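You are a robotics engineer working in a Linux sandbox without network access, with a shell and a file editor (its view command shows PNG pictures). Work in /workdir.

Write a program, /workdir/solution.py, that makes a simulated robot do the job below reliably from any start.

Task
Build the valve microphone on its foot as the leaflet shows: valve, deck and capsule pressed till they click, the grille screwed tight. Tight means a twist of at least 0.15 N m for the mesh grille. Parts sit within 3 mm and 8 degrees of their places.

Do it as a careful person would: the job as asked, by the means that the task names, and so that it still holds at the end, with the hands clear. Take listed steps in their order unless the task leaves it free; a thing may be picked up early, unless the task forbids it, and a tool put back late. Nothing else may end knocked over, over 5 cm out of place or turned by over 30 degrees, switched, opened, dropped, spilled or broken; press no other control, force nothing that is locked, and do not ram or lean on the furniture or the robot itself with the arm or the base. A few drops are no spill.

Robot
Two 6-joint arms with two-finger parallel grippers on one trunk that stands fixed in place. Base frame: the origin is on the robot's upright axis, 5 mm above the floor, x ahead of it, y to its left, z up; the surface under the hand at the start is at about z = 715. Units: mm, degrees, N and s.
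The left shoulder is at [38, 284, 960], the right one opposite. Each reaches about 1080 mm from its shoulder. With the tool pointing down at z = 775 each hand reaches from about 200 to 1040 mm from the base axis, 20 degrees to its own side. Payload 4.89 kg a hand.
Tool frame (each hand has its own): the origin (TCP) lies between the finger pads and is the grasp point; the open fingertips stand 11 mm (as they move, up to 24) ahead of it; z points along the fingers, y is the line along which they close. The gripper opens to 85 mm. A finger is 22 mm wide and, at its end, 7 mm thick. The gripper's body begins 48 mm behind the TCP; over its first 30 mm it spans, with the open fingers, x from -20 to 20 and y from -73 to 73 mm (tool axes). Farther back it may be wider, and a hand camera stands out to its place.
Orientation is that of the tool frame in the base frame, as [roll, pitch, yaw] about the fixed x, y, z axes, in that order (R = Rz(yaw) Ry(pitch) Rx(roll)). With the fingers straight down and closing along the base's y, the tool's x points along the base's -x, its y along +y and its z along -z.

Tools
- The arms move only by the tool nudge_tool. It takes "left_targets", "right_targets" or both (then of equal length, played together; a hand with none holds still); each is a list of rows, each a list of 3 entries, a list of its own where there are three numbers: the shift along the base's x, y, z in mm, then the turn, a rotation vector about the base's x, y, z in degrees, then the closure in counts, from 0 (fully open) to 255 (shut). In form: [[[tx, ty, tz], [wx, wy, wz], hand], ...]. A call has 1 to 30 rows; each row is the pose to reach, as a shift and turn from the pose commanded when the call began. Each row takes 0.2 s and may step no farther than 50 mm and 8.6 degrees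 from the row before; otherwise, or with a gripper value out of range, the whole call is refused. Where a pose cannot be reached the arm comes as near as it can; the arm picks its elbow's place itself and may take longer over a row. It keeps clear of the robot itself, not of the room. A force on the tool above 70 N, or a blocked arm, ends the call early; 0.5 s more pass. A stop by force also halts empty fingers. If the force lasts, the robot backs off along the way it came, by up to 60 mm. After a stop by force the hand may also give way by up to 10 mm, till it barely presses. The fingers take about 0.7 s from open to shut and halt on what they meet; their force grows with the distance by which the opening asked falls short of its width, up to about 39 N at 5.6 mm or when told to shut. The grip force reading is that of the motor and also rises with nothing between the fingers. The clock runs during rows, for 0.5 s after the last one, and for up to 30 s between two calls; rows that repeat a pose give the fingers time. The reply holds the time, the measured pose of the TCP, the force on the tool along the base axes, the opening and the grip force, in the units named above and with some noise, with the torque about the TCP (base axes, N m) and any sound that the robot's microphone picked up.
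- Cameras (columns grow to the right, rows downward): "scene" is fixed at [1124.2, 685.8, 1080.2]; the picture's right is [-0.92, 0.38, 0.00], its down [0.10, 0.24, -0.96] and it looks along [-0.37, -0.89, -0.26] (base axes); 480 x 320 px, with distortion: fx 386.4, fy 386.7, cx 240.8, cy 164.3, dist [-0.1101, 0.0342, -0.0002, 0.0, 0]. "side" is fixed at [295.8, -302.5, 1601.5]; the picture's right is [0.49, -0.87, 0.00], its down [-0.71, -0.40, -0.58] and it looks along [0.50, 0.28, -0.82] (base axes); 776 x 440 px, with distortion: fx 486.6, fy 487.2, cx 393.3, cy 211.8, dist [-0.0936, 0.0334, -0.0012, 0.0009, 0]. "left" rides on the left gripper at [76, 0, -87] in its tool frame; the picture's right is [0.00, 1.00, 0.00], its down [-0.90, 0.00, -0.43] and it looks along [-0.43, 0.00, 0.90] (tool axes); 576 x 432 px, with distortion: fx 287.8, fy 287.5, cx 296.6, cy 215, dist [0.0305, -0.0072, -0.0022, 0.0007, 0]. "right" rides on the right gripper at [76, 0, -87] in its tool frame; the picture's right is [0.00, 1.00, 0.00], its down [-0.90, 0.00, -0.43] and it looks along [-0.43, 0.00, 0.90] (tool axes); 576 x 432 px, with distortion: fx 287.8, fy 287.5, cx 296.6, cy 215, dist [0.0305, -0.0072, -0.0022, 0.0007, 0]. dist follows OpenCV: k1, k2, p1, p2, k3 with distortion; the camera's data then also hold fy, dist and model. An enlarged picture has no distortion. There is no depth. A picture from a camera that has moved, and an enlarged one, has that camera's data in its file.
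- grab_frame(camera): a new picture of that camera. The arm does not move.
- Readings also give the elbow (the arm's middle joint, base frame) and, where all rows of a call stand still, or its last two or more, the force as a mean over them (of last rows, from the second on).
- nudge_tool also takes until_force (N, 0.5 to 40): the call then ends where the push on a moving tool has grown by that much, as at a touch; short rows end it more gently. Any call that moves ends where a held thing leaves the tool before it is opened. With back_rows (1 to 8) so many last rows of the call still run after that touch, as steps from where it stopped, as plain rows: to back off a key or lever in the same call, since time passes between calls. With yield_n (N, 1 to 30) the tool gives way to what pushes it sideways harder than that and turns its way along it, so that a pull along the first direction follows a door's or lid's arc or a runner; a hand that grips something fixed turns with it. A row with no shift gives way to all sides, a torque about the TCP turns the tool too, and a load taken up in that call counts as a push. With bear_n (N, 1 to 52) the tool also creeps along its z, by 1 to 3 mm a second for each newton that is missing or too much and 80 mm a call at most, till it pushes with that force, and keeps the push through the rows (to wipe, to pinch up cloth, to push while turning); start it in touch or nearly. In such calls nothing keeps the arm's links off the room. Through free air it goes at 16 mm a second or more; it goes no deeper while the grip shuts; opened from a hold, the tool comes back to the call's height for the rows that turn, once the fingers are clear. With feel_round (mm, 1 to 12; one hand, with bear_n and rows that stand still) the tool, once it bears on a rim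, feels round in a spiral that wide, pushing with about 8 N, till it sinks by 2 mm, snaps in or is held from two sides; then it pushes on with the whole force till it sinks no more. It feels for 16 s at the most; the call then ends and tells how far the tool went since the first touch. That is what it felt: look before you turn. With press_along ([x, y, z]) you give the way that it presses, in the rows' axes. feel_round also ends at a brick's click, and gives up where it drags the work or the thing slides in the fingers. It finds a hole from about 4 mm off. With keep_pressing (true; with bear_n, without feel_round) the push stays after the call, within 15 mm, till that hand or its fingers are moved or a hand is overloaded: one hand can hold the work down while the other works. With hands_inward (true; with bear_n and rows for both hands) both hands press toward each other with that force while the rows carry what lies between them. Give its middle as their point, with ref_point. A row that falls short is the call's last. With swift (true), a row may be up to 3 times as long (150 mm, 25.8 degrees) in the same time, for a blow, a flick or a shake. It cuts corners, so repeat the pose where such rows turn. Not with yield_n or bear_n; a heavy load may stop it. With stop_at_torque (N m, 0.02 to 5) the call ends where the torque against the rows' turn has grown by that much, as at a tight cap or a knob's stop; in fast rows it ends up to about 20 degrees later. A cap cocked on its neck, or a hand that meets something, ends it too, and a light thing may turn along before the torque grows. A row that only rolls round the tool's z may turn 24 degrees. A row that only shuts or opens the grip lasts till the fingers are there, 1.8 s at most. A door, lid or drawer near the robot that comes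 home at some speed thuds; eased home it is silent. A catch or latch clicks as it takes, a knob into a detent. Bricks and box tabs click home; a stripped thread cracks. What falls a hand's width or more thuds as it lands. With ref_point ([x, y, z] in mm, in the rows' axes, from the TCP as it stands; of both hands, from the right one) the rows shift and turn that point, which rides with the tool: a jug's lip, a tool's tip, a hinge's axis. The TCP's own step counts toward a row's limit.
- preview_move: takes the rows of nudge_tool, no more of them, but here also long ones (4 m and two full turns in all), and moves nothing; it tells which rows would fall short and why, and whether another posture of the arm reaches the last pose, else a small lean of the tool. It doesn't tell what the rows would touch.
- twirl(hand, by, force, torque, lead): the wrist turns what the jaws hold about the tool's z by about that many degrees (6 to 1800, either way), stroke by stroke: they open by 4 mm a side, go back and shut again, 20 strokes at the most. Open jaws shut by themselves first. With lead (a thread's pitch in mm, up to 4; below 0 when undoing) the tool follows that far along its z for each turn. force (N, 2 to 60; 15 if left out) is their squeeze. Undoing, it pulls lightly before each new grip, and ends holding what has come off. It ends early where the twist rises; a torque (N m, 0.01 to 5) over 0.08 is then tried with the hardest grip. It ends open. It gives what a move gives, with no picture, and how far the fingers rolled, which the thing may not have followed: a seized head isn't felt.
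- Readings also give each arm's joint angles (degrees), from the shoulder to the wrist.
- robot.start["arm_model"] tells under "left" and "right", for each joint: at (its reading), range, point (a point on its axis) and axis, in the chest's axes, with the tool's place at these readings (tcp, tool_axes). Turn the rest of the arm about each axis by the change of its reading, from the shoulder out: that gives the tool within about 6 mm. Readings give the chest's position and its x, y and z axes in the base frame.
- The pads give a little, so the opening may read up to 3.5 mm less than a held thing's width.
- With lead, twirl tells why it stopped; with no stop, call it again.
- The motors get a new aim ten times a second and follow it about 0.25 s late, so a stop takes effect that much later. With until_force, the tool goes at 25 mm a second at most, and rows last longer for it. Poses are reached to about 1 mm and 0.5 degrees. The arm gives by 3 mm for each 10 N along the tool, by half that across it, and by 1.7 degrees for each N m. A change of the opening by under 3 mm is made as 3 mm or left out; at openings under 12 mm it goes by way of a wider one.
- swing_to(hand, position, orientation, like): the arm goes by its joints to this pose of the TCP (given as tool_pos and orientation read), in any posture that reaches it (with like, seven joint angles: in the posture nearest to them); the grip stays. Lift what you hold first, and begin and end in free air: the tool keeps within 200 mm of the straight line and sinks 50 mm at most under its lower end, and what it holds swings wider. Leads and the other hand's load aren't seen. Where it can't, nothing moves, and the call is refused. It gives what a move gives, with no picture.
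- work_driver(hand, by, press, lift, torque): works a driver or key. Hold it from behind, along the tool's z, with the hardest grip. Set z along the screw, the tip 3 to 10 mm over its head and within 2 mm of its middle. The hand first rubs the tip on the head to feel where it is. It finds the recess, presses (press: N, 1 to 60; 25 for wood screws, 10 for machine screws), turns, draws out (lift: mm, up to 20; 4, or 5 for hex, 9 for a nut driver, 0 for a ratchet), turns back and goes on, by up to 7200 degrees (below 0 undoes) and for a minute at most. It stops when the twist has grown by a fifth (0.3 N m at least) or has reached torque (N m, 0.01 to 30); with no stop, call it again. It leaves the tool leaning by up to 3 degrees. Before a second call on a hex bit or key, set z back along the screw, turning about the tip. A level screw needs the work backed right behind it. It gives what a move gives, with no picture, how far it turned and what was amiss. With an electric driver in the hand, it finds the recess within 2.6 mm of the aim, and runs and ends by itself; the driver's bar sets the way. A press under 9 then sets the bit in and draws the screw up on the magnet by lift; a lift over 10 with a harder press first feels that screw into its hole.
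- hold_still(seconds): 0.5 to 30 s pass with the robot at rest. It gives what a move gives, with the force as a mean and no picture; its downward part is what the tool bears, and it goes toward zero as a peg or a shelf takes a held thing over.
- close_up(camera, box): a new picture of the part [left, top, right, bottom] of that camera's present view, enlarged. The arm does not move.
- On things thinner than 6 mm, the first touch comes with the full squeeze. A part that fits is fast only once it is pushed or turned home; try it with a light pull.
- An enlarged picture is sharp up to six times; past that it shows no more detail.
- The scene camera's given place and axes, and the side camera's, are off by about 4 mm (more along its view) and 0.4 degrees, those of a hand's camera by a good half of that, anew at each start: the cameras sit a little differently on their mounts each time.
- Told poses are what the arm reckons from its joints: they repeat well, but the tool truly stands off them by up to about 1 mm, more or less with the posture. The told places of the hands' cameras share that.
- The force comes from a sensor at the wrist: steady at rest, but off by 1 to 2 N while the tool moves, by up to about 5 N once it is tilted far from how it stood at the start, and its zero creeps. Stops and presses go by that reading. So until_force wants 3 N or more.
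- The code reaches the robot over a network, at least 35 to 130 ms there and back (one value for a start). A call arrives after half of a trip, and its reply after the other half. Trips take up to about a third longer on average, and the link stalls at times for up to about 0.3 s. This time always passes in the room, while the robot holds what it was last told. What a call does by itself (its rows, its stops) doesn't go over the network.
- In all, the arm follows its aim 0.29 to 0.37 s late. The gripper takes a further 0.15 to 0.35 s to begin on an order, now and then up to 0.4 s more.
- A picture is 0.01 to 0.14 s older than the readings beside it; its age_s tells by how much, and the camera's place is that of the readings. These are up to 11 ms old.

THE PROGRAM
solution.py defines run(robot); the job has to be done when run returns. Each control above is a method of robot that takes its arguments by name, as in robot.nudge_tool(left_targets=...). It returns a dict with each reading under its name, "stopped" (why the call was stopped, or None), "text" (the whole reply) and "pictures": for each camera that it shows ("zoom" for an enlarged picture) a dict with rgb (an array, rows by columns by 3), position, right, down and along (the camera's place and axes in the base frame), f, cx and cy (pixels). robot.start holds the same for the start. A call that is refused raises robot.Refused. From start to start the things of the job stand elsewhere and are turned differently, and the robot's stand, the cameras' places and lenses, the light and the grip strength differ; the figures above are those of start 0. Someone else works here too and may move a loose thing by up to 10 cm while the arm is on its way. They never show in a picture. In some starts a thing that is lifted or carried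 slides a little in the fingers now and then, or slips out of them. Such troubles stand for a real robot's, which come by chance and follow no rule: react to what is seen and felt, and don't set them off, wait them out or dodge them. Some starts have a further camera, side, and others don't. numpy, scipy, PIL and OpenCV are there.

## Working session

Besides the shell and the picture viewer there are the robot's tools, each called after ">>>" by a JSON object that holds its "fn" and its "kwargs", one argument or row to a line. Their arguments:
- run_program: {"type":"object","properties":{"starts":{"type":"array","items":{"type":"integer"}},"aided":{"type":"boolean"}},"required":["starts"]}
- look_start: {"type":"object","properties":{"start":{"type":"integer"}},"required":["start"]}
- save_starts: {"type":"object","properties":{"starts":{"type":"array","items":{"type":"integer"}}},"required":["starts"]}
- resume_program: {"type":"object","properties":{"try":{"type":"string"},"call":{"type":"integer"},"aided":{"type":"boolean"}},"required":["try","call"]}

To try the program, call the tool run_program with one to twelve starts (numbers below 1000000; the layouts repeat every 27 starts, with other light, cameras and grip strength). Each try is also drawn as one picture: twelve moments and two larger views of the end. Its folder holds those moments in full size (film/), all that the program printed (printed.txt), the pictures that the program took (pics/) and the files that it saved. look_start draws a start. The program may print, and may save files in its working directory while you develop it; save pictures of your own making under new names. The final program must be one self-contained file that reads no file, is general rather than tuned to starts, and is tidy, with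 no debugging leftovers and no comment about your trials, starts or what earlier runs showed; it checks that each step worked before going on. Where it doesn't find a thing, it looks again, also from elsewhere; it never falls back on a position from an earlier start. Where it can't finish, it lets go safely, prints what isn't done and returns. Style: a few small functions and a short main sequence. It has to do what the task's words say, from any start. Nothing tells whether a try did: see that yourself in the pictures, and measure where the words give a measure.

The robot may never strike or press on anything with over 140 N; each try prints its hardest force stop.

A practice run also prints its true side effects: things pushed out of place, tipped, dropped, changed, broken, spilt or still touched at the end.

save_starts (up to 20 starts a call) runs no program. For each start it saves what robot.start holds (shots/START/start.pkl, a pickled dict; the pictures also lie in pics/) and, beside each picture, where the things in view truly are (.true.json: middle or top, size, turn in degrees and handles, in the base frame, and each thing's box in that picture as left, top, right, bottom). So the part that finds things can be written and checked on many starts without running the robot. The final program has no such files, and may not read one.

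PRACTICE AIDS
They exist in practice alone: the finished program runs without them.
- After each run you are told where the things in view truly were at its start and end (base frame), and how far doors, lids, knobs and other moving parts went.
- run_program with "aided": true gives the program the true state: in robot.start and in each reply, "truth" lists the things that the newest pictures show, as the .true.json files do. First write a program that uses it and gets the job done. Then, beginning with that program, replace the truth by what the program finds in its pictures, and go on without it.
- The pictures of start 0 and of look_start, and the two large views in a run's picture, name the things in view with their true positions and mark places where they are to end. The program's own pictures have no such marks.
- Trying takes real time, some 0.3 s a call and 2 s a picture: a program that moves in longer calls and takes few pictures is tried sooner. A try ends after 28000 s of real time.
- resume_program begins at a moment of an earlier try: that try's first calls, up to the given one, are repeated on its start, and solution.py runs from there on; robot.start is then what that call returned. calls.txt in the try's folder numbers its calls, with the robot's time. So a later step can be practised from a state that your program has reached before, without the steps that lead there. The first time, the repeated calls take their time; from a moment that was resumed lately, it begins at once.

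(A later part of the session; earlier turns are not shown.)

```bash
cd /workdir && ls && wc -l src/*.py && cat tq.sh lg.sh sl.sh && ls runs | tail -15
```

```text
CK
__pycache__
bak
ck
data
dbg
dbg1.py
dev.py
e1.py
e2.py
e3.py
e4.py
e5.py
e6.py
e7.py
e8.py
ed.py
ex1.py
ex3.py
ex4.py
ex5.py
ex6.py
ex7.py
ex8.py
lay.py
lg.sh
mic.py
mk.py
mont.py
o1
o2
old
pics
runs
sc1.py
shots
sl.sh
solution.py
src
st1.py
st2.py
start0
stub.py
t1.py
t10.py
t11.py
t2.py
t20.py
t21.py
t22.py
t23.py
t24.py
t25.py
t26.py
t27.py
t28.py
t29.py
t30.py
t31.py
t32.py
t33.py
t6.py
t7.py
t8.py
t9.py
top.py
tq.sh
tr.py
v
vm.py
vm2.py
vs.py
  260 src/p1_base.py
  154 src/p2_shapes.py
  185 src/p3_fit.py
  114 src/p4_stereo.py
  172 src/p5_plan.py
  142 src/p6_find.py
  139 src/p7_survey.py
  153 src/p8_grasp.py
  506 src/p9_job.py
 1825 total
#!/bin/bash
# compact torque log of the screwing: bear force : z : Mz
grep -h -E "bear_n|heard|=====|!!" runs/$1/log.txt | sed -n "${2:-1},\$p" | python3 -c "
import sys,re
out=[];last=None
for l in sys.stdin:
    m=re.search(r\"bear_n': (\d+).*?\[(.*?)\] F \[(.*?)\] M \[(.*?)\]\",l);h=re.findall(r'heard: (\w+)',l)
    if m:
        if m[1]!=last: out.append('| %sN z%s'%(m[1],m[2].split(', ')[2]))
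        last=m[1];out.append(m[4].split(', ')[2].replace('0.','.')+('*' if 'stopped' in l else ''))
    elif not h: out.append('\n'+' '.join(l.split()[2:9]));last=None
    out+=h
print(*out)"
#!/bin/bash
# compact log: lg.sh run from to
awk -v a=${2:-0} -v b=${3:-99999} '$1>=a && $1<=b' runs/$1/log.txt | grep -v -E 'plan_grasp|let_go|fetch' | sed -E "s/ +/ /g; s/stopped in row ([0-9]+) \((left|right) hand\):/r\1/; s/the force on th.*//; s/'//g; s/until_force/uf/; s/\[ /[/g; s/ \]/]/g; s/, /,/g" | cut -c1-${W:-170}
#!/bin/bash
# short log: sl.sh run from to
awk -v a=${2:-0} -v b=${3:-99999} '$1>=a && $1<=b' runs/$1/log.txt | grep -v -E "fit#|let_go| > |CHECKPOINT|check_seat|insert|fetch|= 1.00|empty_hands" | sed -E 's/ +/ /g; s/^ ?([0-9]+) [0-9.]+/\1/; s/left/L/; s/right/R/; s/grip\(tilt //; s/ cost /\//; s/\) ([01])\.00/ f\1/' | cut -c1-90 | paste -sd'|'
083_start62
083_start64
083_start65
083_start66
083_start68
084_start56
084_start58
084_start59
084_start60
084_start61
084_start63
084_start67
084_start69
084_start70
084_start71
```

```bash
cd /workdir && cat src/p9_job.py
```

```text
# ---------------------------------------------------------------- handling the parts

def fit_nearby(part, views, others):
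    """The part as the views show it, at most two centimetres from where it was thought to be."""
    poses = [shift(*part.middle) @ turn(z=angle) @ shift(*-part.middle) @ part.pose for angle in (0, -5, 5)]
    fit = best([slide(placed(part, pose), views, grid(18, 1.2), others) for pose in poses], 1)[0]
    fit.swell = 0
    locate(fit, views, [4, 4, 3, 3, 3, 0.01, 1], fit.pose[:3, :3], others, 85, slack=5, reaches=(1.3, 0.8, 0.5, 0.3))
    return fit


def examine(world, arm, part):
    """Measure a loose part from close by; gives it as it is, and the views."""
    others, part.spin_known = world.others(part), False
    arm.open_to(85)
    views = (views_of(world, arm, part.middle, part.reach + 16, (200, 260), 2, 20)
             or views_of(world, arm, part.middle, part.reach + 16, (330, 400), 2, 12))
    fits = [way for start in both_ways(part) for way in both_ways(fit_nearby(start, views, others))]
    part = max((slide(fit, views, hiders=others) for fit in fits), key=lambda fit: fit.evidence)
    if abs(part.pose[2, 2]) > 0.999:
        upright = turn(*np.degrees(np.cross(part.pose[:3, 2], UP)) * np.sign(part.pose[2, 2]))
        part.pose = shift(*part.middle) @ upright @ shift(*-part.middle) @ part.pose
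    spread = [1, 1, 1, sway(part), sway(part), 0.01, 0.5]
    if locate(part, views, spread, part.pose[:3, :3], others, 85) < 0.38 or abs(part.swell) > 4.5:
        raise Lost('the %s is not where it was' % part.name)
    if part.name == 'card':
        part = keyed(part, views, others)
    else:
        part.pose = part.pose @ turn(z=bearing(part.pose[2, :3]))
    world.parts[part.name] = part
    return part, views


def both_ways(part):
    """The part, and the part turned end for end, unless it lies on its side as a hand has put it."""
    laid = part.handled and abs(part.pose[2, 2]) < 0.3
    return [part] if laid else [part, placed(part, part.pose @ end_for_end(part))]


def sway(part):
    """By how many degrees a loose part's axis may be off: not at all if it stands squarely."""
    return 0.01 if abs(part.pose[2, 2]) > 0.9999 else 0.5


def keyed(part, views, hiders=()):
    """The part, turned so that its two holes lie as the views show them."""
    part = spun(part, views, hiders, range(0, 180, 2))
    locate(part, views, [0.5, 0.5, 0.5, sway(part), sway(part), 4, 0.01], part.pose[:3, :3], hiders)
    return part


def pick(world, arm, part, grip, views, final):
    """Take the part with this grip, after a last look, and lift it."""
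    arm.opening = min(grip.width + OPENING, 85)
    arm.open_to(arm.opening)
    travel(world, arm, part.pose @ grip.pose @ shift(z=-STANDOFF))
    last, others = arm.look(part.middle, part.reach + 10), world.others(part)
    spread = [1, 1, 1, sway(part), sway(part), 2 if part.name == 'card' else 0.01, 0.7]
    if locate(copy.copy(part), [last], spread, part.pose[:3, :3], others, arm.width, slack=2) < 0.33:
        raise Lost('the %s has been moved' % part.name)
    locate(part, views + [last], spread, part.pose[:3, :3], others, arm.width)
    arm.go(part.pose @ grip.pose @ shift(z=-25), until_force=8)
    arm.go(part.pose @ grip.pose, mm=2.5, until_force=6)
    held = inv(arm.pose) @ part.pose
    held[1, 3] -= apply(held, grip.pose[None, :3, 3] * UP)[0, 1]
    arm.open_to(grip.width - 8 if part.name == 'foam' else 0)
    if abs(arm.width + 2 - grip.width) > 4.5 and part.name != 'foam':
        raise Lost('the fingers missed the %s' % part.name)
    part.pose, part.handled = arm.pose @ held, True
    world.uses[grip.kind] += 1
    if final:
        check_hold(arm, part, spin=0.01, swell=0.5)
    arm.part, arm.held = part, inv(arm.pose) @ part.pose
    lift(world, arm)
    arm.clicks_owed = int(part.name in CLICKING)


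def lift(world, arm):
    """Raise the held part till it is free; let go if it holds fast."""
    name = arm.part.name
    if arm.move(shift(z=headroom(world, arm.part, arm.part.pose)) @ arm.pose, mm=5, until_force=6)['stopped']:
        let_go(arm)
        arm.clicks_owed = 0
        raise Lost('the %s does not come free' % name)


def fit_in_hand(arm, part, views, spin, swell):
    """The held part as the views show it, and their support; only clear signs make it slid or turned far."""
    across, axis, fit, slid = arm.pose[:3, 1], part.pose[:3, 2], copy.copy(part), copy.copy(part)
    axes = Rotation.from_matrix(np.c_[np.cross(across, axis), across, axis]).as_matrix()
    spread = [0.6, 0.5, 0.6, 0.1, 1, spin, swell]
    support = locate(fit, views, spread, axes, width=arm.width, slack=1.5)
    rival = locate(slid, views, [2, 0.5, 5, 0.3, 6, spin, swell], axes, width=arm.width, slack=9,
                   reaches=(2, 1.3, 0.8, 0.5, 0.3, 0.2))
    if rival > support + 0.06 + 0.015 * norm(difference(fit.pose, slid.pose)[1]):
        fit, support = slid, rival
    if spin > 1:
        turned = spun(fit, views, angles=range(-36, 37, 2))
        if turned.evidence > slide(fit, views).evidence + 8:
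            return turned, locate(turned, views, spread, axes, width=arm.width)
    return fit, support


def check_hold(arm, part, spin=2, swell=0.1):
    """See how the part now sits between the fingers; of the squeezed foam, only that it is there."""
    views = [arm.look(part.middle, part.reach + 9)]
    if part.name == 'foam':
        fit, support = part, hue_share(part, views)
    else:
        fit, support = fit_in_hand(arm, part, views, spin if part.name == 'card' else 0.01, swell)
    if support < 0.28:
        raise Lost('the %s does not sit in the fingers as it should' % part.name)
    part.pose, part.swell, arm.held = fit.pose, fit.swell, inv(arm.pose) @ fit.pose


def let_go(arm):
    """Open the fingers a little and draw them back."""
    arm.part = None
    arm.open_to(arm.opening)
    arm.go(arm.pose @ shift(z=-STANDOFF), mm=15)


def best_turn(world, arm, goals):
    """Of these poses for the held part, the one with the most room for the arm."""
    rise = headroom(world, arm.part, goals[0])
    poses = np.array(goals) @ inv(arm.held)
    costs = awkwardness(world, arm, poses, arm.width + 2, rise) + outlook(world, arm.part, np.array(goals))
    if costs.min() >= NEVER:
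        raise NoWay('the %s cannot be put there with this grip' % arm.part.name)
    return goals[np.argmin(costs + 0.2 * norm(poses[:, :3, 0] - arm.pose[:3, 0], axis=1))]


def set_down(world, arm):
    """Put the held part on a free spot: upright if the grip allows, else on its side."""
    part, pads_level = arm.part, turn(z=-bearing(arm.held[2 if abs(arm.held[2, 2]) < 0.7 else 0, :3]))
    for tilts in (*rests(part), (180,)):
        with contextlib.suppress(NoWay):
            goals = np.vstack([spins(stand) for stand in stands(world, arm, part, tilts)])
            goal = best_turn(world, arm, goals @ pads_level)
            travel(world, arm, shift(z=45) @ goal @ inv(arm.held))
            arm.move(shift(z=8) @ goal @ inv(arm.held), mm=5, until_force=4)
            arm.move(shift(z=-8) @ goal @ inv(arm.held), mm=1.5, until_force=3)
            return let_go(arm)
    raise NoWay('there is no place to put the %s down' % part.name)


def show_underside(world, arm):
    """Let the other hand's camera find the holes under the held deck."""
    viewer, deck = world.partner(arm), arm.part
    poses = [frame((x, 30 * arm.side + y, world.table + z)) @ turn(z=-yaw * arm.side) @ turn(y=-tilt) @ DOWN
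             for z in (230, 280) for y in (0, 100) for x in (560, 480) for yaw, tilt in ((90, 60), (70, 70))]
    poses = [pose for pose in poses if world.clearance(arm, joints_for(arm.side, pose[None]))[0] > 30]
    for _ in visit(world, arm, poses):
        spots = viewpoints(world, viewer, deck.middle, (260, 310), 999, (50, 60, 70, 80), (0,), 25)
        spots.sort(key=lambda pose: unit((pose @ viewer.eye)[:3, 3] - deck.middle) @ deck.pose[:3, 2])
        for _ in visit(world, viewer, spots[:6:2]):
            views, fit = [viewer.look(deck.middle, deck.reach + 14)], copy.copy(deck)
            if locate(fit, views, [4, 4, 4, 1, 1, 0.01, 0.5], fit.pose[:3, :3], slack=9) > 0.35:
                spin = turn(z=difference(deck.pose, keyed(fit, views).pose)[1] @ deck.pose[:3, 2])
                arm.held, deck.spin_known = arm.held @ spin, True
                return park(world, viewer, world.foot.middle)
        park(world, viewer, world.foot.middle)
    raise Trouble('the holes under the deck were not seen')


def plan_fetch(world, arms, part, reluctance):
    """The arm and the grip to take the part with, and whether it can be built in with that grip."""
    options = [(0, world.builder, None)] + [
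        (reluctance * (k + 1) + 10 * (arm is not world.builder), arm, tilts)
        for k, tilts in enumerate(rests(part)) for arm in arms if k == 0 or part.pose[2, 2] < 0.5]
    cost, chosen = np.inf, (None, None, False)
    for extra, arm, tilts in options:
        if arm in arms and extra < cost:
            grip = plan_grasp(world, arm, part, stands(world, arm, part, tilts) if tilts else seats(world, part))
            if grip and grip.cost + extra < cost:
                cost, chosen = grip.cost + extra, (arm, grip, not tilts)
    return chosen


def fetch(world, name, may_clear=True):
    """End with the part in the building hand, held so that it can be built in; turn or pass it over if need be."""
    for reluctance in (25, 30, 40, 60, 120, 240):
        armless = copy.copy(world)
        armless.arms = []
        arm, _, _ = plan_fetch(armless, [world.builder, world.partner(world.builder)], world.parts[name], reluctance)
        if not arm:
            if may_clear and make_room(world, world.parts[name]):
                continue
            break
        park(world, world.partner(arm), world.parts[name].middle)
        part, views = examine(world, arm, world.parts[name])
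        _, grip, final = plan_fetch(world, [arm], part, reluctance)
        if grip:
            pick(world, arm, part, grip, views, final)
            if final:
                return
            set_down(world, arm)
    raise Lost('the %s cannot be gripped where it seems to be' % name)


def make_room(world, part):
    """Move the loose part that lies nearest to this one to a free spot; tells whether any was in the way."""
    gap, name = min([(part.distance(apply(other.pose, other.rim)).min(), other.name)
                     for other in world.others(part) if other.name in SEATS], default=(NEVER, None))
    if gap < 50:
        fetch(world, name, may_clear=False)
        set_down(world, world.builder)
    return gap < 50


# ---------------------------------------------------------------- building

# How far above its seat a part may stand before it is pressed or screwed home.
PROUD = collections.defaultdict(float, valve=7.3, deck=2.5, capsule=2.5, grille=6.5, foam=35)
CLICK_FORCES, GENTLE_FORCES = (12, 20, 28, 36, 44) + (52,) * 10, (7,)
TOLERANCE, SNUG, TIGHT, THREAD, STROKE_STEP = 2.5, 0.075, 0.15, 1400, 8


def check_foot(world, arm):
    """Measure the foot from where the hand stands; tells whether it is still in its place."""
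    foot = copy.copy(world.foot)
    foot.pose = shift(z=world.level(foot.middle[None])[0] - foot.pose[2, 3]) @ foot.pose
    views = [arm.look(foot.pose[:3, 3] + UP * 0.45 * foot.height, 0.9 * foot.reach)]
    there = locate(foot, views, [2, 2, 0.15, 0.01, 0.01, 2, 0.3], hiders=[arm.part], width=arm.width, slack=6,
                   reaches=(1.3, 0.8, 0.5, 0.3, 0.2)) > 0.45
    if there:
        world.parts['foot'] = foot
    return there


def lower(world, arm, spin, wary):
    """Bring the held part over its seat and down, if wary only with the foot in sight; tells whether it got there."""
    name, proud = arm.part.name, max(PROUD[arm.part.name], TOLERANCE)
    height, guided = np.array(SEATS[name]) * world.size
    goals = [pose for seat in seats(world, arm.part) for pose in spins(seat)[::HALF_TURN if name in KEYED else 1]]
    seat, held = turn(z=spin) @ inv(world.foot.pose) @ best_turn(world, arm, goals), arm.held

    def tool(above):
        return world.foot.pose @ shift(z=above) @ seat @ inv(arm.held)
    travel(world, arm, tool(world.foot.height - height + 20))
    for above in sorted({world.foot.height + 12, guided + 6}, reverse=True):
        arm.ease(tool(above - height), until_force=5)
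        check_hold(arm, arm.part)
        if (not check_foot(world, arm) and wary) or norm(difference(held, arm.held)[1]) > 8:
            return False
    arm.go(tool(guided - height + 3))
    arm.move(tool(proud - 7.5 if name == 'foam' else -6), mm=2.5, until_force=4)
    for feel in (0, 0, 1.5, 2.5):
        if arm.pose[2, 3] > tool(proud)[2, 3]:
            if feel:
                arm.bear([arm.pose] * 3, 9, feel_round=feel)
            deeper = shift(z=(tool(-12) - arm.pose)[2, 3]) @ arm.pose
            arm.move(deeper, mm=2.5, until_force=17 if name == 'valve' else 9)
    *aside, above = (arm.pose - tool(0))[:3, 3]
    return -4.5 < above < proud and norm(aside) < 4


def guide_foam(arm):
    """Let the squeezed foam become round again, and guide it down between the fingers so that it does not cock."""
    foam, arm.part = arm.part, None
    arm.open_to(2 * foam.radius - 2)
    arm.move(shift(z=-21) @ arm.pose, mm=2.5, until_force=4)


def insert(world, arm):
    """Put the held part on the foot and let go of it."""
    part = arm.part
    for attempt, spin in enumerate((0, 0, 4, -4)):
        if lower(world, arm, spin, wary=not attempt):
            break
        lift(world, arm)
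        if not check_foot(world, arm):
            seek_foot(world, arm)
    else:
        raise Trouble('the %s does not go into its place' % part.name)
    if part.name == 'foam':
        guide_foam(arm)
    let_go(arm)
    if not check_seat(world, arm, part, PROUD[part.name] + TOLERANCE):
        raise Trouble('the %s sits askew' % part.name)


def above_seat(world, part):
    """How far above its seat the part stands; NEVER unless it is upright on the foot's axis."""
    middle = shift(z=part.height / 2)
    offsets = [inv(seat @ middle) @ part.pose @ middle for seat in seats(world, part)]
    return min(abs(o[2, 3]) if norm(o[:2, 3]) < 3 and o[2, 2] > 0.99 else NEVER for o in offsets)


def check_seat(world, arm, part, allowed):
    """Tell whether a part on the foot stands at most so far above its seat; in doubt, look from more sides."""
    views, heights = [arm.look(part.middle, part.reach + 20)], np.outer(np.arange(-PROUD[part.name] - 4, 8, 0.7), UP)
    for doubt in (1, 0):
        if not doubt:
            views += views_of(world, arm, part.middle, part.reach + 20, (220, 280), 2, 20)
        fits = [slide(way, views, heights, [world.foot]) for way in (both_ways(part) if part.name == 'can' else [part])]
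        fit = max(fits, key=lambda fit: fit.evidence)
        support = locate(fit, views, [0.5, 0.5, 3, 0.5, 0.5, 0.01, 0.2], hiders=[world.foot], width=arm.width, slack=2)
        if support > 0.4 + 0.18 * doubt and above_seat(world, fit) < allowed - doubt:
            break
    if support <= 0.4:
        raise Lost('the %s is not on the foot' % part.name)
    part.pose = fit.pose
    return above_seat(world, part) < allowed


def push(arm, goal, forces):
    """Push down along the upright line through the goal, harder and then rocking, till it clicks; then ease off."""
    for k, force in enumerate(forces):
        rock = 0.25 * max(k - 6, 0) * turn(z=90 * k)[:3, 0]
        arm.bear([shift(*rock + UP * (arm.pose - goal)[2, 3]) @ goal] * 10, force)
        if arm.clicks_owed <= 0 or (goal - arm.pose)[2, 3] > 10:
            break
    arm.bear([arm.pose] * 10, 5)


def press(world, arm, part, forces):
    """Push on the part's top with the shut fingers."""
    top = SEATS[part.name][0] * part.size + part.height
    options = [(3 * cost + extra, pose) for *tilt, cost in TILTS[:9]
               for poses in [spins(world.foot.pose) @ pads_at(top + 1, 0, *tilt)]
               for pose, extra in zip(poses, awkwardness(world, arm, poses, 0, 40, [part.name], back=0)
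                                      + 0.2 * norm(poses[:, :3, 0] - arm.pose[:3, 0], axis=1))]
    cost, goal = min(options, key=lambda option: option[0])
    if cost >= NEVER:
        raise NoWay('there is no room to press the %s' % part.name)
    arm.open_to(0)
    travel(world, arm, shift(z=PROUD[part.name] + 20) @ goal)
    arm.move(shift(z=-8) @ goal, mm=2.5, until_force=4)
    push(arm, goal, forces)
    arm.go(shift(z=35) @ goal, mm=10)
    arm.open_to(60)


def plan_stroke(world, arm, grille):
    """The tool poses of as long a clockwise stroke on the grille's upper end as the arm can make."""
    axis, width = seats(world, grille)[0], 2 * grille.radius
    axis[:2, 3] = grille.pose[:2, 3]
    turns = np.array([turn(z=-angle) for angle in range(0, 600, STROKE_STEP)])
    for *tilt, _ in TILTS:
        poses = axis @ turns @ pads_at(34 * grille.size, width, *tilt)
        free = awkwardness(world, arm, poses, 85 - OPENING, 30, [grille.name]) < 15
        runs = [[pose for pose, _ in run] for usable, run in itertools.groupby(zip(poses, free), lambda pair: pair[1])
                if usable]
        if runs and len(max(runs, key=len)) > 7:
            return max(runs, key=len)[:26]
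    raise NoWay('there is no room to turn the grille')


def strokes(world, arm, grille, degrees):
    """Bring the hand over the grille, again and again, to turn it so far clockwise; yields the stroke's poses."""
    stroke, arm.opening = plan_stroke(world, arm, grille)[::np.sign(degrees)], 85
    travel(world, arm, stroke[0] @ shift(z=-STANDOFF))
    for _ in range(0, abs(degrees), STROKE_STEP * (len(stroke) - 1)):
        reached = np.argmin([norm(difference(arm.pose, pose)[1]) for pose in stroke])
        unhindered(arm.follow(shift(z=30) @ stroke[reached::-1]))
        yield stroke


def at_height(arm, poses):
    """The poses, brought to just under the height at which the tool stands."""
    return shift(z=(arm.pose - poses[0])[2, 3] - 1) @ poses


@contextlib.contextmanager
def pinching(arm, grille, pose, squeeze=85):
    """Hold the grille for a while from this tool pose, with the opening so much under its width."""
    arm.open_to(85)
    arm.go(pose, mm=4, until_force=6)
    arm.open_to(2 * grille.radius - squeeze)
    if abs(arm.width + 2 - 2 * grille.radius) > 4.5:
        raise Lost('the fingers missed the grille')
    yield
    arm.open_to(85)


def tighten(arm, grille, stroke, squeeze):
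    """Turn on in small steps till the twist at rest is well above what is asked; tells whether it got there."""
    twists, zero = [0, TIGHT], arm.torque[2]
    with pinching(arm, grille, stroke[0], squeeze):
        poses = at_height(arm, stroke)
        for pair in zip(poses, poses[1:]):
            for pose in between(*pair, degrees=1.2 if twists[-1] > SNUG else STROKE_STEP / 2 + 1):
                unhindered(arm.bear([pose] * 3, 16))
                twists.append(arm.torque[2] - zero)
                if min(twists[-7:]) > 1.6 * TIGHT or twists[-1] > 2.4 * TIGHT:
                    return True
    return False


def run_down(arm, grille, stroke):
    """One stroke with the fingertips on top, since a grip may pry the deck loose; tells whether it is snug."""
    arm.open_to(1.3 * grille.radius)
    if not arm.move(shift(z=6) @ stroke[0], mm=2.5, until_force=4)['stopped']:
        raise Lost('the fingers missed the grille')
    arm.bear([arm.pose] * 5, 12)
    stopped, twist = arm.bear(at_height(arm, stroke[1:]), 12, stop_at_torque=1.25 * SNUG)['stopped'], arm.torque[2]
    arm.move(shift(z=20) @ arm.pose)
    return bool(stopped) or twist - arm.torque[2] > SNUG


def screw(world, arm, grille):
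    """Run the grille down and tighten it, always bearing down: else the deck lifts, or the foot turns along."""
    snug, squeeze = False, 3.5
    for k, stroke in enumerate(strokes(world, arm, grille, 3 * THREAD)):
        overdue = (k - 3) * STROKE_STEP * len(stroke) > THREAD
        if not (snug or overdue):
            snug = run_down(arm, grille, stroke)
        elif tighten(arm, grille, stroke if overdue else stroke[:6], squeeze):
            break
        else:
            snug, squeeze = False, squeeze + 0.7
        if arm.clicks_owed > 0:
            break
    else:
        raise Trouble('the grille does not get tight')
    let_go(arm)
    if arm.clicks_owed > 0:
        reseat_deck(world, arm, grille)
        raise Trouble('the deck came loose under the grille')


def reseat_deck(world, arm, grille):
    """Undo the grille and push the deck home with it; the deck does not click while the thread holds."""
    for stroke in strokes(world, arm, grille, -THREAD):
        with pinching(arm, grille, stroke[0]):
            arm.bear(at_height(arm, stroke), 12)
    with pinching(arm, grille, arm.pose):
        push(arm, arm.pose, CLICK_FORCES[:6])
    let_go(arm)
    if arm.clicks_owed > 0:
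        press(world, arm, grille, CLICK_FORCES[:6])


def build_in(world, name):
    """Do one step of the leaflet."""
    arm = world.builder
    if name not in world.parts:
        raise Lost('the %s has not been found' % name)
    if above_seat(world, world.parts[name]) >= PROUD[name] + TOLERANCE:
        fetch(world, name)
        if name == 'deck':
            show_underside(world, arm)
        park(world, world.partner(arm), world.foot.middle)
        insert(world, arm)
    part = world.parts[name]
    if name == 'grille':
        screw(world, arm, part)
    elif arm.clicks_owed > 0 or above_seat(world, part) >= TOLERANCE:
        press(world, arm, part, CLICK_FORCES if name in CLICKING else GENTLE_FORCES)
    if not check_seat(world, arm, part, TOLERANCE) or arm.clicks_owed > 0:
        raise Trouble('the %s did not go home' % name)
    world.parts['foot'] = Part('foot', world.size, world.foot.pose, (*world.foot.built, world.parts.pop(name).name))


# ---------------------------------------------------------------- the job

def empty_hands(world):
    """Put down what a hand still holds, and open it."""
    for arm in world.arms:
        if arm.part:
            lift(world, arm)
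            set_down(world, arm)
        elif arm.closure:
            let_go(arm)
        arm.open_to(85)


def insist(world, task, *names):
    """Do a task; after a mishap, free the hands, seek what was lost and begin again."""
    mishap = None
    for attempt in range(9):
        try:
            if mishap:
                empty_hands(world)
            if names and (isinstance(mishap, Lost) or attempt % 3 == 2):
                if attempt % 3 == 2:
                    seek_foot(world, world.builder)
                if not find_parts(world, names):
                    raise Lost('the %s is nowhere to be seen' % names)
            return task(world, *names)
        except Trouble as trouble:
            print('Mishap:', trouble)
            mishap = trouble
            world.mishaps += [arm.pose for arm in world.arms]
    raise mishap


def withdraw(world):
    empty_hands(world)
    for arm in world.arms if world.parts else ():
        park(world, arm, world.foot.middle)


def run(robot):
    world = World([Arm(robot, name) for name in SIDES])
    try:
        insist(world, survey)
        for name in SEATS:
            insist(world, build_in, name)
    except Trouble as trouble:
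        print('Stopped, because %s. Not built in: %s.' % (trouble, ', '.join(world.to_do)))
    with contextlib.suppress(Trouble):
        insist(world, withdraw)
```

```bash
cd /workdir && cat src/p1_base.py
```

```text
import collections
import contextlib
import copy
import functools
import itertools
import re

import cv2
import numpy as np
from numpy.linalg import inv, norm
from scipy import ndimage
from scipy.spatial import cKDTree
from scipy.spatial.distance import cdist
from scipy.spatial.transform import Rotation


class Trouble(Exception):
    """A step did not work."""


class NoWay(Trouble):
    """A move could not be planned."""


class Lost(Trouble):
    """A part is not where it was thought to be."""


# ---------------------------------------------------------------- poses (4 x 4, mm, degrees)

def frame(position=(0, 0, 0), axes=np.eye(3)):
    pose = np.eye(4)
    pose[:3, :3], pose[:3, 3] = axes, position
    return pose


def shift(x=0, y=0, z=0):
    return frame((x, y, z))


def turn(x=0, y=0, z=0):
    return frame(axes=Rotation.from_rotvec((x, y, z), degrees=True).as_matrix())


def step(six):
    return shift(*six[:3]) @ turn(*six[3:6])


def apply(pose, points):
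    return points @ np.swapaxes(pose[..., :3, :3], -1, -2) + pose[..., None, :3, 3]


def unit(v):
    return v / (norm(v, axis=-1, keepdims=True) + 1e-12)


def bearing(v):
    return np.degrees(np.arctan2(v[1], v[0]))


def difference(start, goal):
    """The shift and the rotation vector, in base axes, that lead from start to goal."""
    rotation = Rotation.from_matrix(goal[:3, :3] @ start[:3, :3].T)
    return goal[:3, 3] - start[:3, 3], rotation.as_rotvec(degrees=True)


def between(start, goal, mm=45, degrees=8):
    """Poses on the straight way to goal, without start."""
    move, rotation = difference(start, goal)
    n = int(np.ceil(max(norm(move) / mm, norm(rotation) / degrees, 1)))
    return [frame(start[:3, 3] + move * k, turn(*rotation * k)[:3, :3] @ start[:3, :3])
            for k in np.arange(1, n + 1) / n]


DOWN = turn(y=180)
UP = np.array([0, 0, 1.0])


# ---------------------------------------------------------------- the arms

SIDES = {'left': 1, 'right': -1}
UPPER_ARM, FOREARM, WRIST_STEP, WRIST_SIDE, HAND_LENGTH = 425, 392, 100, 134, 242
JOINT_RANGE = np.array([[-160, -85, 15, -55, 25, -166], [160, 105, 156, 260, 155, 166]])


def arm_base(side):
    return np.array([60, 420 * side, 960.0])


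def arm_plane(heading):
    zero = np.zeros_like(heading)
    return (np.stack([np.cos(heading), np.sin(heading), zero], -1),
            np.stack([-np.sin(heading), np.cos(heading), zero], -1))


def dot(a, b):
    return (a * b).sum(-1)


def joints_for(side, poses, leeway=0):
    """Joint angles that reach the tool poses, NaN where none do."""
    x, y, z, at = (poses[..., :3, k] for k in range(4))
    wrist = at - HAND_LENGTH * z - arm_base(side)
    aside = WRIST_SIDE / norm(wrist[..., :2], axis=-1)
    heading = np.arctan2(wrist[..., 1], wrist[..., 0]) + side * np.arcsin(np.where(aside < 1, aside, np.nan))
    ahead, across = arm_plane(heading)
    link = unit(np.cross(z, across))
    out, up = dot(wrist - WRIST_STEP * link, ahead), (wrist - WRIST_STEP * link)[..., 2]
    stretch = (out ** 2 + up ** 2 - UPPER_ARM ** 2 - FOREARM ** 2) / (2 * UPPER_ARM * FOREARM)
    elbow = np.arccos(np.clip(stretch, -1, 1))
    lift = np.arctan2(out, up) - np.arctan2(FOREARM * np.sin(elbow), UPPER_ARM + FOREARM * np.cos(elbow))
    q = np.degrees(np.stack([
        -side * heading, lift, elbow, lift + elbow + np.arctan2(link[..., 2], dot(link, ahead)),
        np.arccos(np.clip(side * dot(z, across), -1, 1)), np.arctan2(-side * dot(y, link), -dot(x, link))], -1))
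    within = ((q >= JOINT_RANGE[0] - leeway) & (q <= JOINT_RANGE[1] + leeway)).all(-1, keepdims=True)
    return np.where(within, q, np.nan)


def chain(side, joints):
    """The tool poses at these joint angles, and the two ends of each of the arm's links."""
    q = np.radians(np.moveaxis(joints, -1, 0))[..., None]
    ahead, across = arm_plane(-side * q[0, ..., 0])
    inward = -side * across
    base = arm_base(side) + 0 * ahead
    elbow = base + UPPER_ARM * (np.sin(q[1]) * ahead + np.cos(q[1]) * UP)
    end = elbow + FOREARM * (np.sin(q[1] + q[2]) * ahead + np.cos(q[1] + q[2]) * UP)
    link = np.cos(q[3] - q[1] - q[2]) * ahead + np.sin(q[3] - q[1] - q[2]) * UP
    wrist = end + WRIST_STEP * link + WRIST_SIDE * inward
    z = side * np.cos(q[4]) * across + np.sin(q[4]) * np.cross(across, link)
    x = -np.cos(q[5]) * link + side * np.sin(q[5]) * np.cross(z, link)
    poses = np.zeros(z.shape[:-1] + (4, 4))
    poses[..., :3, :] = np.stack([x, np.cross(z, x), z, wrist + HAND_LENGTH * z], -1)
    poses[..., 3, 3] = 1
    return poses, [(base + 138 * inward, elbow + 138 * inward), (elbow + 147 * inward, elbow + 27 * inward),
                   (elbow + 7 * inward, end + 7 * inward), (end - 13 * inward, end + WRIST_SIDE * inward),
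                   (wrist - 120 * link, wrist), (wrist - 20 * z, wrist + 110 * z)]


def fingertip(width):
    """How far the fingertips stand ahead of the TCP at this opening."""
    return np.sqrt(57.15 ** 2 - (width / 2 - 4.9) ** 2) - 32.04


def camera_pose(picture):
    axes = np.array([picture[k] for k in ('right', 'down', 'along')], float).T
    return frame(picture['position'], Rotation.from_matrix(axes).as_matrix())


def lens_matrix(picture):
    return np.array([[picture['f'], 0, picture['cx']], [0, picture['f'], picture['cy']], [0, 0, 1]])


def unhindered(reply):
    if reply['stopped']:
        raise Trouble(reply['stopped'])


class Arm:
    """An arm with its camera; part is what it holds, and held the pose of that in the tool frame."""

    def __init__(self, robot, name):
        self.robot, self.name, self.side = robot, name, SIDES[name]
        self.closure, self.opening, self.clicks_owed = 0, 85, 0
        self.part = self.held = None
        self.read(robot.start)
        self.lens = robot.start['pictures'][name]
        self.eye = self.told_eye = inv(self.pose) @ camera_pose(self.lens)

    def call(self, tool, **arguments):
        try:
            return getattr(self.robot, tool)(**arguments)
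        except self.robot.Refused as refusal:
            raise Trouble('%s was refused: %s' % (tool, refusal)) from None

    def read(self, reply):
        axes = Rotation.from_euler('xyz', reply[self.name + '_orientation'], degrees=True).as_matrix()
        self.stand(frame(reply[self.name + '_tool_pos'], axes))
        self.width = reply[self.name + '_width']
        self.force = np.array(reply[self.name + '_contact_force'])
        self.torque = np.array(reply[self.name + '_wrist_torque'])
        heard = ''.join(re.findall('heard:.*', reply['text']))
        self.clicks_owed += heard.count('pop') - heard.count('snap') - heard.count('click')
        if self.part and ('left the tool' in (reply['stopped'] or '') or self.width < 4):
            name, self.part = self.part.name, None
            raise Lost('the %s slipped out of the fingers' % name)
        return reply

    def stand(self, pose):
        self.pose = pose
        if self.part:
            self.part.pose = pose @ self.held

    @property
    def joints(self):
        return joints_for(self.side, self.pose, leeway=360)

    @property
    def load(self):
        return apply(self.held, self.part.rim) if self.part else None

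    def follow(self, poses, degrees=8.5, **options):
        """Go through the poses, up to the first stop; gives the last reply."""
        while True:
            poses = between(self.pose, poses[0], 49, degrees) + list(poses[1:])
            rows = [[*(v.tolist() for v in difference(self.pose, pose)), self.closure] for pose in poses[:30]]
            reply, poses = self.read(self.call('nudge_tool', **{self.name + '_targets': rows}, **options)), poses[30:]
            if reply['stopped'] or not poses:
                return reply

    def move(self, goal, mm=45, **options):
        """A straight move, as far as the arm reaches."""
        poses = np.array(between(self.pose, goal, mm))
        poses = poses[~np.isnan(joints_for(self.side, poses, leeway=10)).any(1)]
        return self.follow(list(poses) or [self.pose], **options)

    def go(self, goal, mm=45, **options):
        """A straight move on which nothing should be met."""
        unhindered(self.move(goal, mm, **options))

    def ease(self, goal, **options):
        """Come down on the goal in rows that are short enough to leave no lag, yet not skipped."""
        poses = between(self.pose, shift(z=5) @ goal, 12) if self.pose[2, 3] > goal[2, 3] + 7 else []
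        unhindered(self.follow(poses + [shift(z=2.4) @ goal, goal], **options))

    def bear(self, poses, force, **options):
        """Go through the poses while pushing down with this force."""
        return self.follow(poses, bear_n=force, press_along=[0, 0, -1], **options)

    def open_to(self, width):
        self.closure = int(np.clip(round((85 - width) * 3), 0, 255))
        if self.follow([self.pose])['stopped']:
            self.follow([self.pose])

    def photograph(self, box):
        picture = self.call('close_up', camera=self.name, box=[int(v) for v in box])['pictures']['zoom']
        self.stand(camera_pose(picture) @ inv(self.told_eye))
        return View(picture['rgb'], lens_matrix(picture), self.pose, self.eye)

    def look(self, point=None, radius=None):
        """An undistorted picture of the whole view, or of so much round a point."""
        size = np.array(self.lens['rgb'].shape[1::-1])
        middle, half = size / 2, size / 2
        if point is not None:
            seen = lens_matrix(self.lens) @ apply(inv(self.pose @ self.eye), np.array([point]))[0]
            half = half * np.clip(2 * radius * self.lens['f'] / seen[2] / size[1], 1 / 6, 1)
            middle = np.clip(seen[:2] / seen[2], half, size - half)
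        return self.photograph([*(middle - half), *(middle + half)])

    def look_closely(self):
        """The view above the fingers at three times the size, put together from enlarged pictures."""
        whole, size = self.look(), np.array(self.lens['rgb'].shape[1::-1])
        enlarge, shape = np.diag([3.0, 3, 1]), (3 * whole.size[0], 2 * whole.size[1])
        rgb = cv2.warpAffine(whole.rgb, enlarge[:2], shape, borderMode=cv2.BORDER_REPLICATE)
        for corner in itertools.product((0, 0.32, 0.64), (0, 0.32)):
            tile = self.photograph([*(size * corner), *(size * np.add(corner, 0.36))])
            warp = (enlarge @ whole.matrix @ inv(tile.matrix))[:2]
            inside = cv2.warpAffine(np.ones(tile.size[::-1], 'u1'), warp, shape, flags=cv2.INTER_NEAREST) > 0
            patch = cv2.warpAffine(tile.rgb, warp, shape, borderMode=cv2.BORDER_REPLICATE)[inside]
            rgb[inside] = np.minimum(patch * (rgb[inside].mean(0) / patch.mean(0)), 255)
        return View(rgb, enlarge @ whole.matrix, self.pose, self.eye)
```

```bash
cd /workdir && W=170 ./lg.sh 084_start56 401 480 | grep -v "fit#" | head -90; ls runs/084_start56
```

```text
 401 698.2 CHECKPOINT grille MB 261 real 869
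 401 698.2 ===== grille
 401 698.2 examine left grille
 406 709.4 pick left grille grip(tilt 0 cost 5) 1.00
 415 731.6 insert left
 415 731.6 lower left
 424 741.1 > l {uf: 4} [768.5,226.6,897.4] F [-1.0,-0.8,0.3] M [0.12,-0.09,0.02] w 44.7 r5 
 425 742.5 > l {uf: 9} [768.5,226.6,897.4] F [-1.0,-0.8,0.6] M [0.12,-0.11,0.01] w 44.7 r4 
 426 743.9 > l {uf: 9} [768.6,226.6,897.4] F [-0.9,-0.5,0.3] M [0.05,-0.12,0.02] w 44.7 r4 
 427 761.3 > heard: pop l {bear_n: 9,feel_round: 1.5} [767.0,225.1,893.0] F [1.8,-0.6,6.4] M [0.11,-0.27,-0.02] w 44.7 
 428 762.7 > l {uf: 9} [767.1,225.1,893.0] F [-1.2,-0.8,-0.2] M [0.06,-0.19,0.01] w 44.7 r4 
 429 764.1 > heard: snap l {} [765.9,225.9,893.2] F [-0.8,-0.5,-0.5] M [0.08,-0.08,0.0] w 57.1 
 430 765.7 check_seat left grille 9.00
 431 765.7 screw left grille
 436 781.4 > l {uf: 4} [765.8,224.9,931.0] F [-1.0,0.2,1.2] M [0.06,-0.14,0.01] w 30.4 r9 
 437 783.2 > l {bear_n: 12} [766.0,225.1,930.5] F [-3.4,0.6,12.9] M [0.08,-0.06,0.01] w 30.7 
 438 789.8 > l {bear_n: 12,stop_at_torque: 0.09375} [766.6,225.2,931.0] F [-4.0,0.8,12.8] M [-0.01,0.01,0.03] w 27.3 
 439 790.8 > l {} [766.5,225.1,944.4] F [-1.5,-0.3,-1.2] M [0.05,-0.19,0.0] w 29.6 r1 the held thing left the tool; the commanded pose is now the measured one
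 442 799.9 > l {uf: 4} [766.4,224.9,930.7] F [-0.9,-0.6,0.6] M [0.11,-0.1,0.02] w 29.6 r8 
 443 801.7 > l {bear_n: 12} [766.6,225.0,930.3] F [-2.5,-0.3,11.5] M [0.12,-0.01,0.01] w 30.4 
 444 807.5 > l {bear_n: 12,stop_at_torque: 0.09375} [766.8,225.2,929.7] F [-1.0,-1.7,12.4] M [0.03,-0.06,0.04] w 30.4 
 448 817.7 > l {uf: 4} [767.0,224.7,930.4] F [-1.3,-0.4,0.0] M [0.11,-0.17,0.0] w 29.6 r8 
 449 819.5 > l {bear_n: 12} [766.8,224.8,930.1] F [-2.8,0.1,11.9] M [0.09,-0.11,0.02] w 30.4 
 450 825.3 > l {bear_n: 12,stop_at_torque: 0.09375} [766.8,225.4,929.3] F [-2.8,0.5,13.1] M [-0.03,-0.12,0.04] w 30.4 
 454 835.5 > l {uf: 4} [766.7,224.6,929.9] F [-0.6,0.0,0.7] M [0.04,-0.11,0.02] w 29.6 r8 
 455 837.3 > l {bear_n: 12} [767.0,225.1,929.1] F [-3.4,-0.2,11.2] M [0.08,-0.1,0.02] w 30.4 
 456 843.1 > l {bear_n: 12,stop_at_torque: 0.09375} [766.7,225.1,928.4] F [-1.6,1.8,12.0] M [-0.05,-0.02,0.04] w 30.7 
 460 853.5 > l {uf: 4} [766.5,225.3,929.1] F [-0.9,-0.5,0.6] M [0.11,-0.1,0.0] w 29.6 r9 
 461 855.3 > l {bear_n: 12} [766.7,225.3,928.8] F [-3.2,-0.3,11.2] M [0.16,-0.02,0.0] w 29.9 
 462 862.3 > l {bear_n: 12,stop_at_torque: 0.09375} [766.8,224.9,928.1] F [-0.2,0.5,11.9] M [0.04,-0.19,0.02] w 30.4 
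 466 872.8 > l {uf: 4} [766.8,225.2,928.5] F [-1.0,-0.4,0.1] M [0.08,-0.13,0.02] w 29.9 r9 
 467 874.5 > l {bear_n: 12} [766.9,225.1,928.1] F [-3.0,0.4,12.7] M [0.02,-0.05,0.02] w 30.4 
 468 880.3 > l {bear_n: 12,stop_at_torque: 0.09375} [766.8,224.8,927.4] F [-1.2,-0.4,12.0] M [0.08,-0.2,0.04] w 30.4 
 472 890.9 > l {uf: 4} [766.8,225.0,928.0] F [-0.9,-0.4,0.5] M [0.08,-0.13,0.01] w 29.6 r10 the force on t
 473 892.7 > l {bear_n: 12} [766.9,225.0,927.5] F [-3.1,0.5,11.6] M [0.03,-0.11,0.01] w 30.4 
 474 895.2 > l {bear_n: 12,stop_at_torque: 0.09375} [767.0,225.1,927.8] F [-1.0,-0.2,1.3] M [0.04,-0.07,0.01] w 29.9 r6 the torque grew by the amount asked; the commanded
 480 905.5 > l {bear_n: 16} [766.9,224.9,909.8] F [-2.0,0.0,10.4] M [0.03,-0.04,-0.04] w 45.2 
calls.txt
dbg
film
film.png
log.txt
pics
printed.txt
solution.py
w163.pkl
w562.pkl
w642.pkl
w658.pkl
w660.pkl
w870.pkl
```

```bash
cd /workdir && W=130 ./lg.sh 084_start56 478 570 | grep -v "fit#" | sed -E 's/\{bear_n: /b/; s/,stop_at_torque: 0.09375//' | cut -d' ' -f2,4- | head -90
```

```text
480 > l b16} [766.9,224.9,909.8] F [-2.0,0.0,10.4] M [0.03,-0.04,-0.04] w 45.2 
481 > l b16} [766.2,225.0,907.4] F [0.4,0.9,11.0] M [-0.02,-0.11,-0.05] w 45.2 
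482 > l b16} [766.4,225.1,905.8] F [0.1,0.8,11.5] M [0.01,-0.18,-0.06] w 44.7 
483 > l b16} [766.4,224.9,904.1] F [-1.9,2.0,12.4] M [0.03,-0.13,-0.05] w 44.7 
484 > l b16} [766.4,225.4,902.6] F [0.5,0.2,12.1] M [0.08,-0.12,-0.07] w 44.7 
485 > l b16} [766.7,224.9,901.6] F [-2.2,2.1,13.1] M [0.01,-0.15,-0.08] w 44.7 
486 > l b16} [766.2,225.4,900.9] F [0.3,0.2,12.3] M [0.05,-0.21,-0.05] w 44.7 
487 > l b16} [766.4,225.1,899.8] F [-1.5,3.0,11.7] M [0.03,-0.15,-0.02] w 44.4 
488 > l b16} [766.3,225.1,899.4] F [-1.9,2.4,15.0] M [0.07,-0.1,0.07] w 44.4 
489 > l b16} [766.5,225.3,899.1] F [-1.8,2.2,15.3] M [0.11,-0.16,0.11] w 44.4 
490 > l b16} [766.6,225.2,898.8] F [-1.9,2.6,15.1] M [0.06,-0.09,0.14] w 44.4 
491 > l b16} [766.5,225.1,898.6] F [-1.5,2.6,13.8] M [0.1,-0.15,0.18] w 44.4 
492 > l b16} [765.8,224.2,898.4] F [-1.2,-0.7,15.7] M [0.05,-0.07,0.08] w 44.4 
493 > l b16} [765.6,224.5,898.4] F [-5.6,-1.7,13.9] M [-0.03,-0.11,0.19] w 44.4 
494 > l b16} [766.0,225.5,898.5] F [-6.4,-1.2,13.5] M [-0.06,-0.1,0.07] w 44.4 
495 > l b16} [766.3,226.0,898.1] F [-6.7,1.7,15.2] M [0.05,-0.06,0.1] w 44.4 
496 > l b16} [766.5,226.2,898.2] F [-5.2,3.6,12.8] M [0.13,-0.03,0.2] w 44.4 
497 > l b16} [767.6,226.0,897.9] F [-3.6,6.0,13.1] M [0.03,-0.04,0.2] w 44.4 
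498 > l b16} [768.1,225.0,897.7] F [1.6,5.7,12.5] M [0.17,-0.19,0.05] w 44.4 
499 > l b16} [765.3,223.1,898.0] F [-0.3,0.4,12.4] M [0.16,-0.29,0.1] w 44.4 
500 > l b16} [764.9,223.2,897.9] F [-3.5,-2.6,14.9] M [0.0,-0.05,0.09] w 44.4 
501 > l b16} [765.0,224.8,897.9] F [-10.0,-3.0,15.7] M [-0.04,0.0,0.01] w 44.4 
502 > l b16} [765.5,225.8,897.9] F [-11.0,-0.9,14.0] M [-0.1,0.13,0.0] w 44.4 
503 > l b16} [766.9,226.0,898.0] F [-11.1,1.1,14.2] M [0.1,0.1,0.0] w 44.4 
504 > l b16} [767.2,226.5,897.8] F [-9.4,4.9,14.1] M [0.02,0.02,-0.03] w 44.4 
508 > l {uf: 4} [767.2,224.9,928.6] F [-1.5,0.1,-0.2] M [0.05,-0.18,0.01] w 29.3 r6 
509 > l b12} [767.6,225.7,927.7] F [-1.3,2.2,12.2] M [0.3,-0.16,0.01] w 29.9 
510 > heard: pop l b12} [767.2,225.6,928.2] F [-0.9,-0.2,0.0] M [0.04,-0.11,0.02] w 29.3 r3
511 > heard: snap l {} [766.5,226.0,947.9] F [-1.2,0.3,-0.9] M [-0.03,-0.14,0.01] w 29.3 
516 > l b16} [767.1,225.9,909.5] F [-0.2,3.7,11.2] M [0.2,-0.2,-0.07] w 44.7 
517 > l b16} [766.8,225.9,908.3] F [1.5,6.0,12.2] M [0.16,-0.15,-0.04] w 44.7 
518 > l b16} [766.6,225.4,907.1] F [2.4,7.2,13.3] M [0.25,-0.23,-0.07] w 44.7 
519 > l b16} [767.2,224.9,906.7] F [2.6,6.6,13.3] M [0.16,-0.23,-0.03] w 44.7 
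520 > l b16} [767.2,224.5,905.8] F [4.2,5.0,14.2] M [0.18,-0.24,-0.06] w 44.7 
521 > l b16} [766.4,224.1,905.0] F [6.3,2.5,13.3] M [0.18,-0.23,-0.08] w 44.7 
522 > l b16} [766.3,224.1,904.4] F [5.4,-0.1,14.2] M [0.16,-0.32,-0.09] w 44.7 
523 > l b16} [764.0,223.5,903.6] F [0.5,-3.3,14.7] M [0.05,-0.19,-0.01] w 44.7 
524 > l b16} [764.1,224.1,902.9] F [-6.6,-5.7,13.5] M [-0.14,0.04,0.0] w 44.7 
525 > l b16} [766.2,226.9,903.1] F [-9.3,1.2,14.3] M [-0.14,0.07,-0.02] w 44.7 
526 > heard: pop l b16} [768.1,228.2,902.6] F [-4.9,6.3,13.4] M [0.14,-0.05,0.06] w 44.7 
527 > l b16} [768.9,225.6,902.8] F [3.4,7.7,13.8] M [0.2,-0.31,0.07] w 44.7 
528 > l b16} [767.3,223.2,903.0] F [7.2,2.8,12.9] M [0.09,-0.45,0.01] w 44.7 
529 > l b16} [766.2,223.0,902.6] F [6.6,-4.1,15.0] M [0.08,-0.32,-0.02] w 44.7 
530 > l b16} [764.2,223.1,902.5] F [1.3,-8.0,14.3] M [-0.01,-0.1,0.01] w 44.7 
533 reseat_deck left grille
539 > l b12} [766.7,224.9,914.6] F [-4.4,0.0,12.4] M [-0.17,0.17,-0.09] w 45.2 
545 > l b12} [765.7,222.8,913.6] F [-5.6,-4.8,13.1] M [-0.21,-0.1,-0.07] w 44.7 
551 > l b12} [767.4,225.6,912.2] F [-0.5,1.2,10.4] M [0.02,0.01,-0.11] w 40.3 
557 > heard: thud l b12} [765.9,225.7,912.8] F [-1.0,0.5,-0.4] M [-0.07,-0.12,0.0] w 22.0 r11 the held thing left 
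562 !! Lost the fingers missed the grille
562 empty_hands
566 find_parts
```

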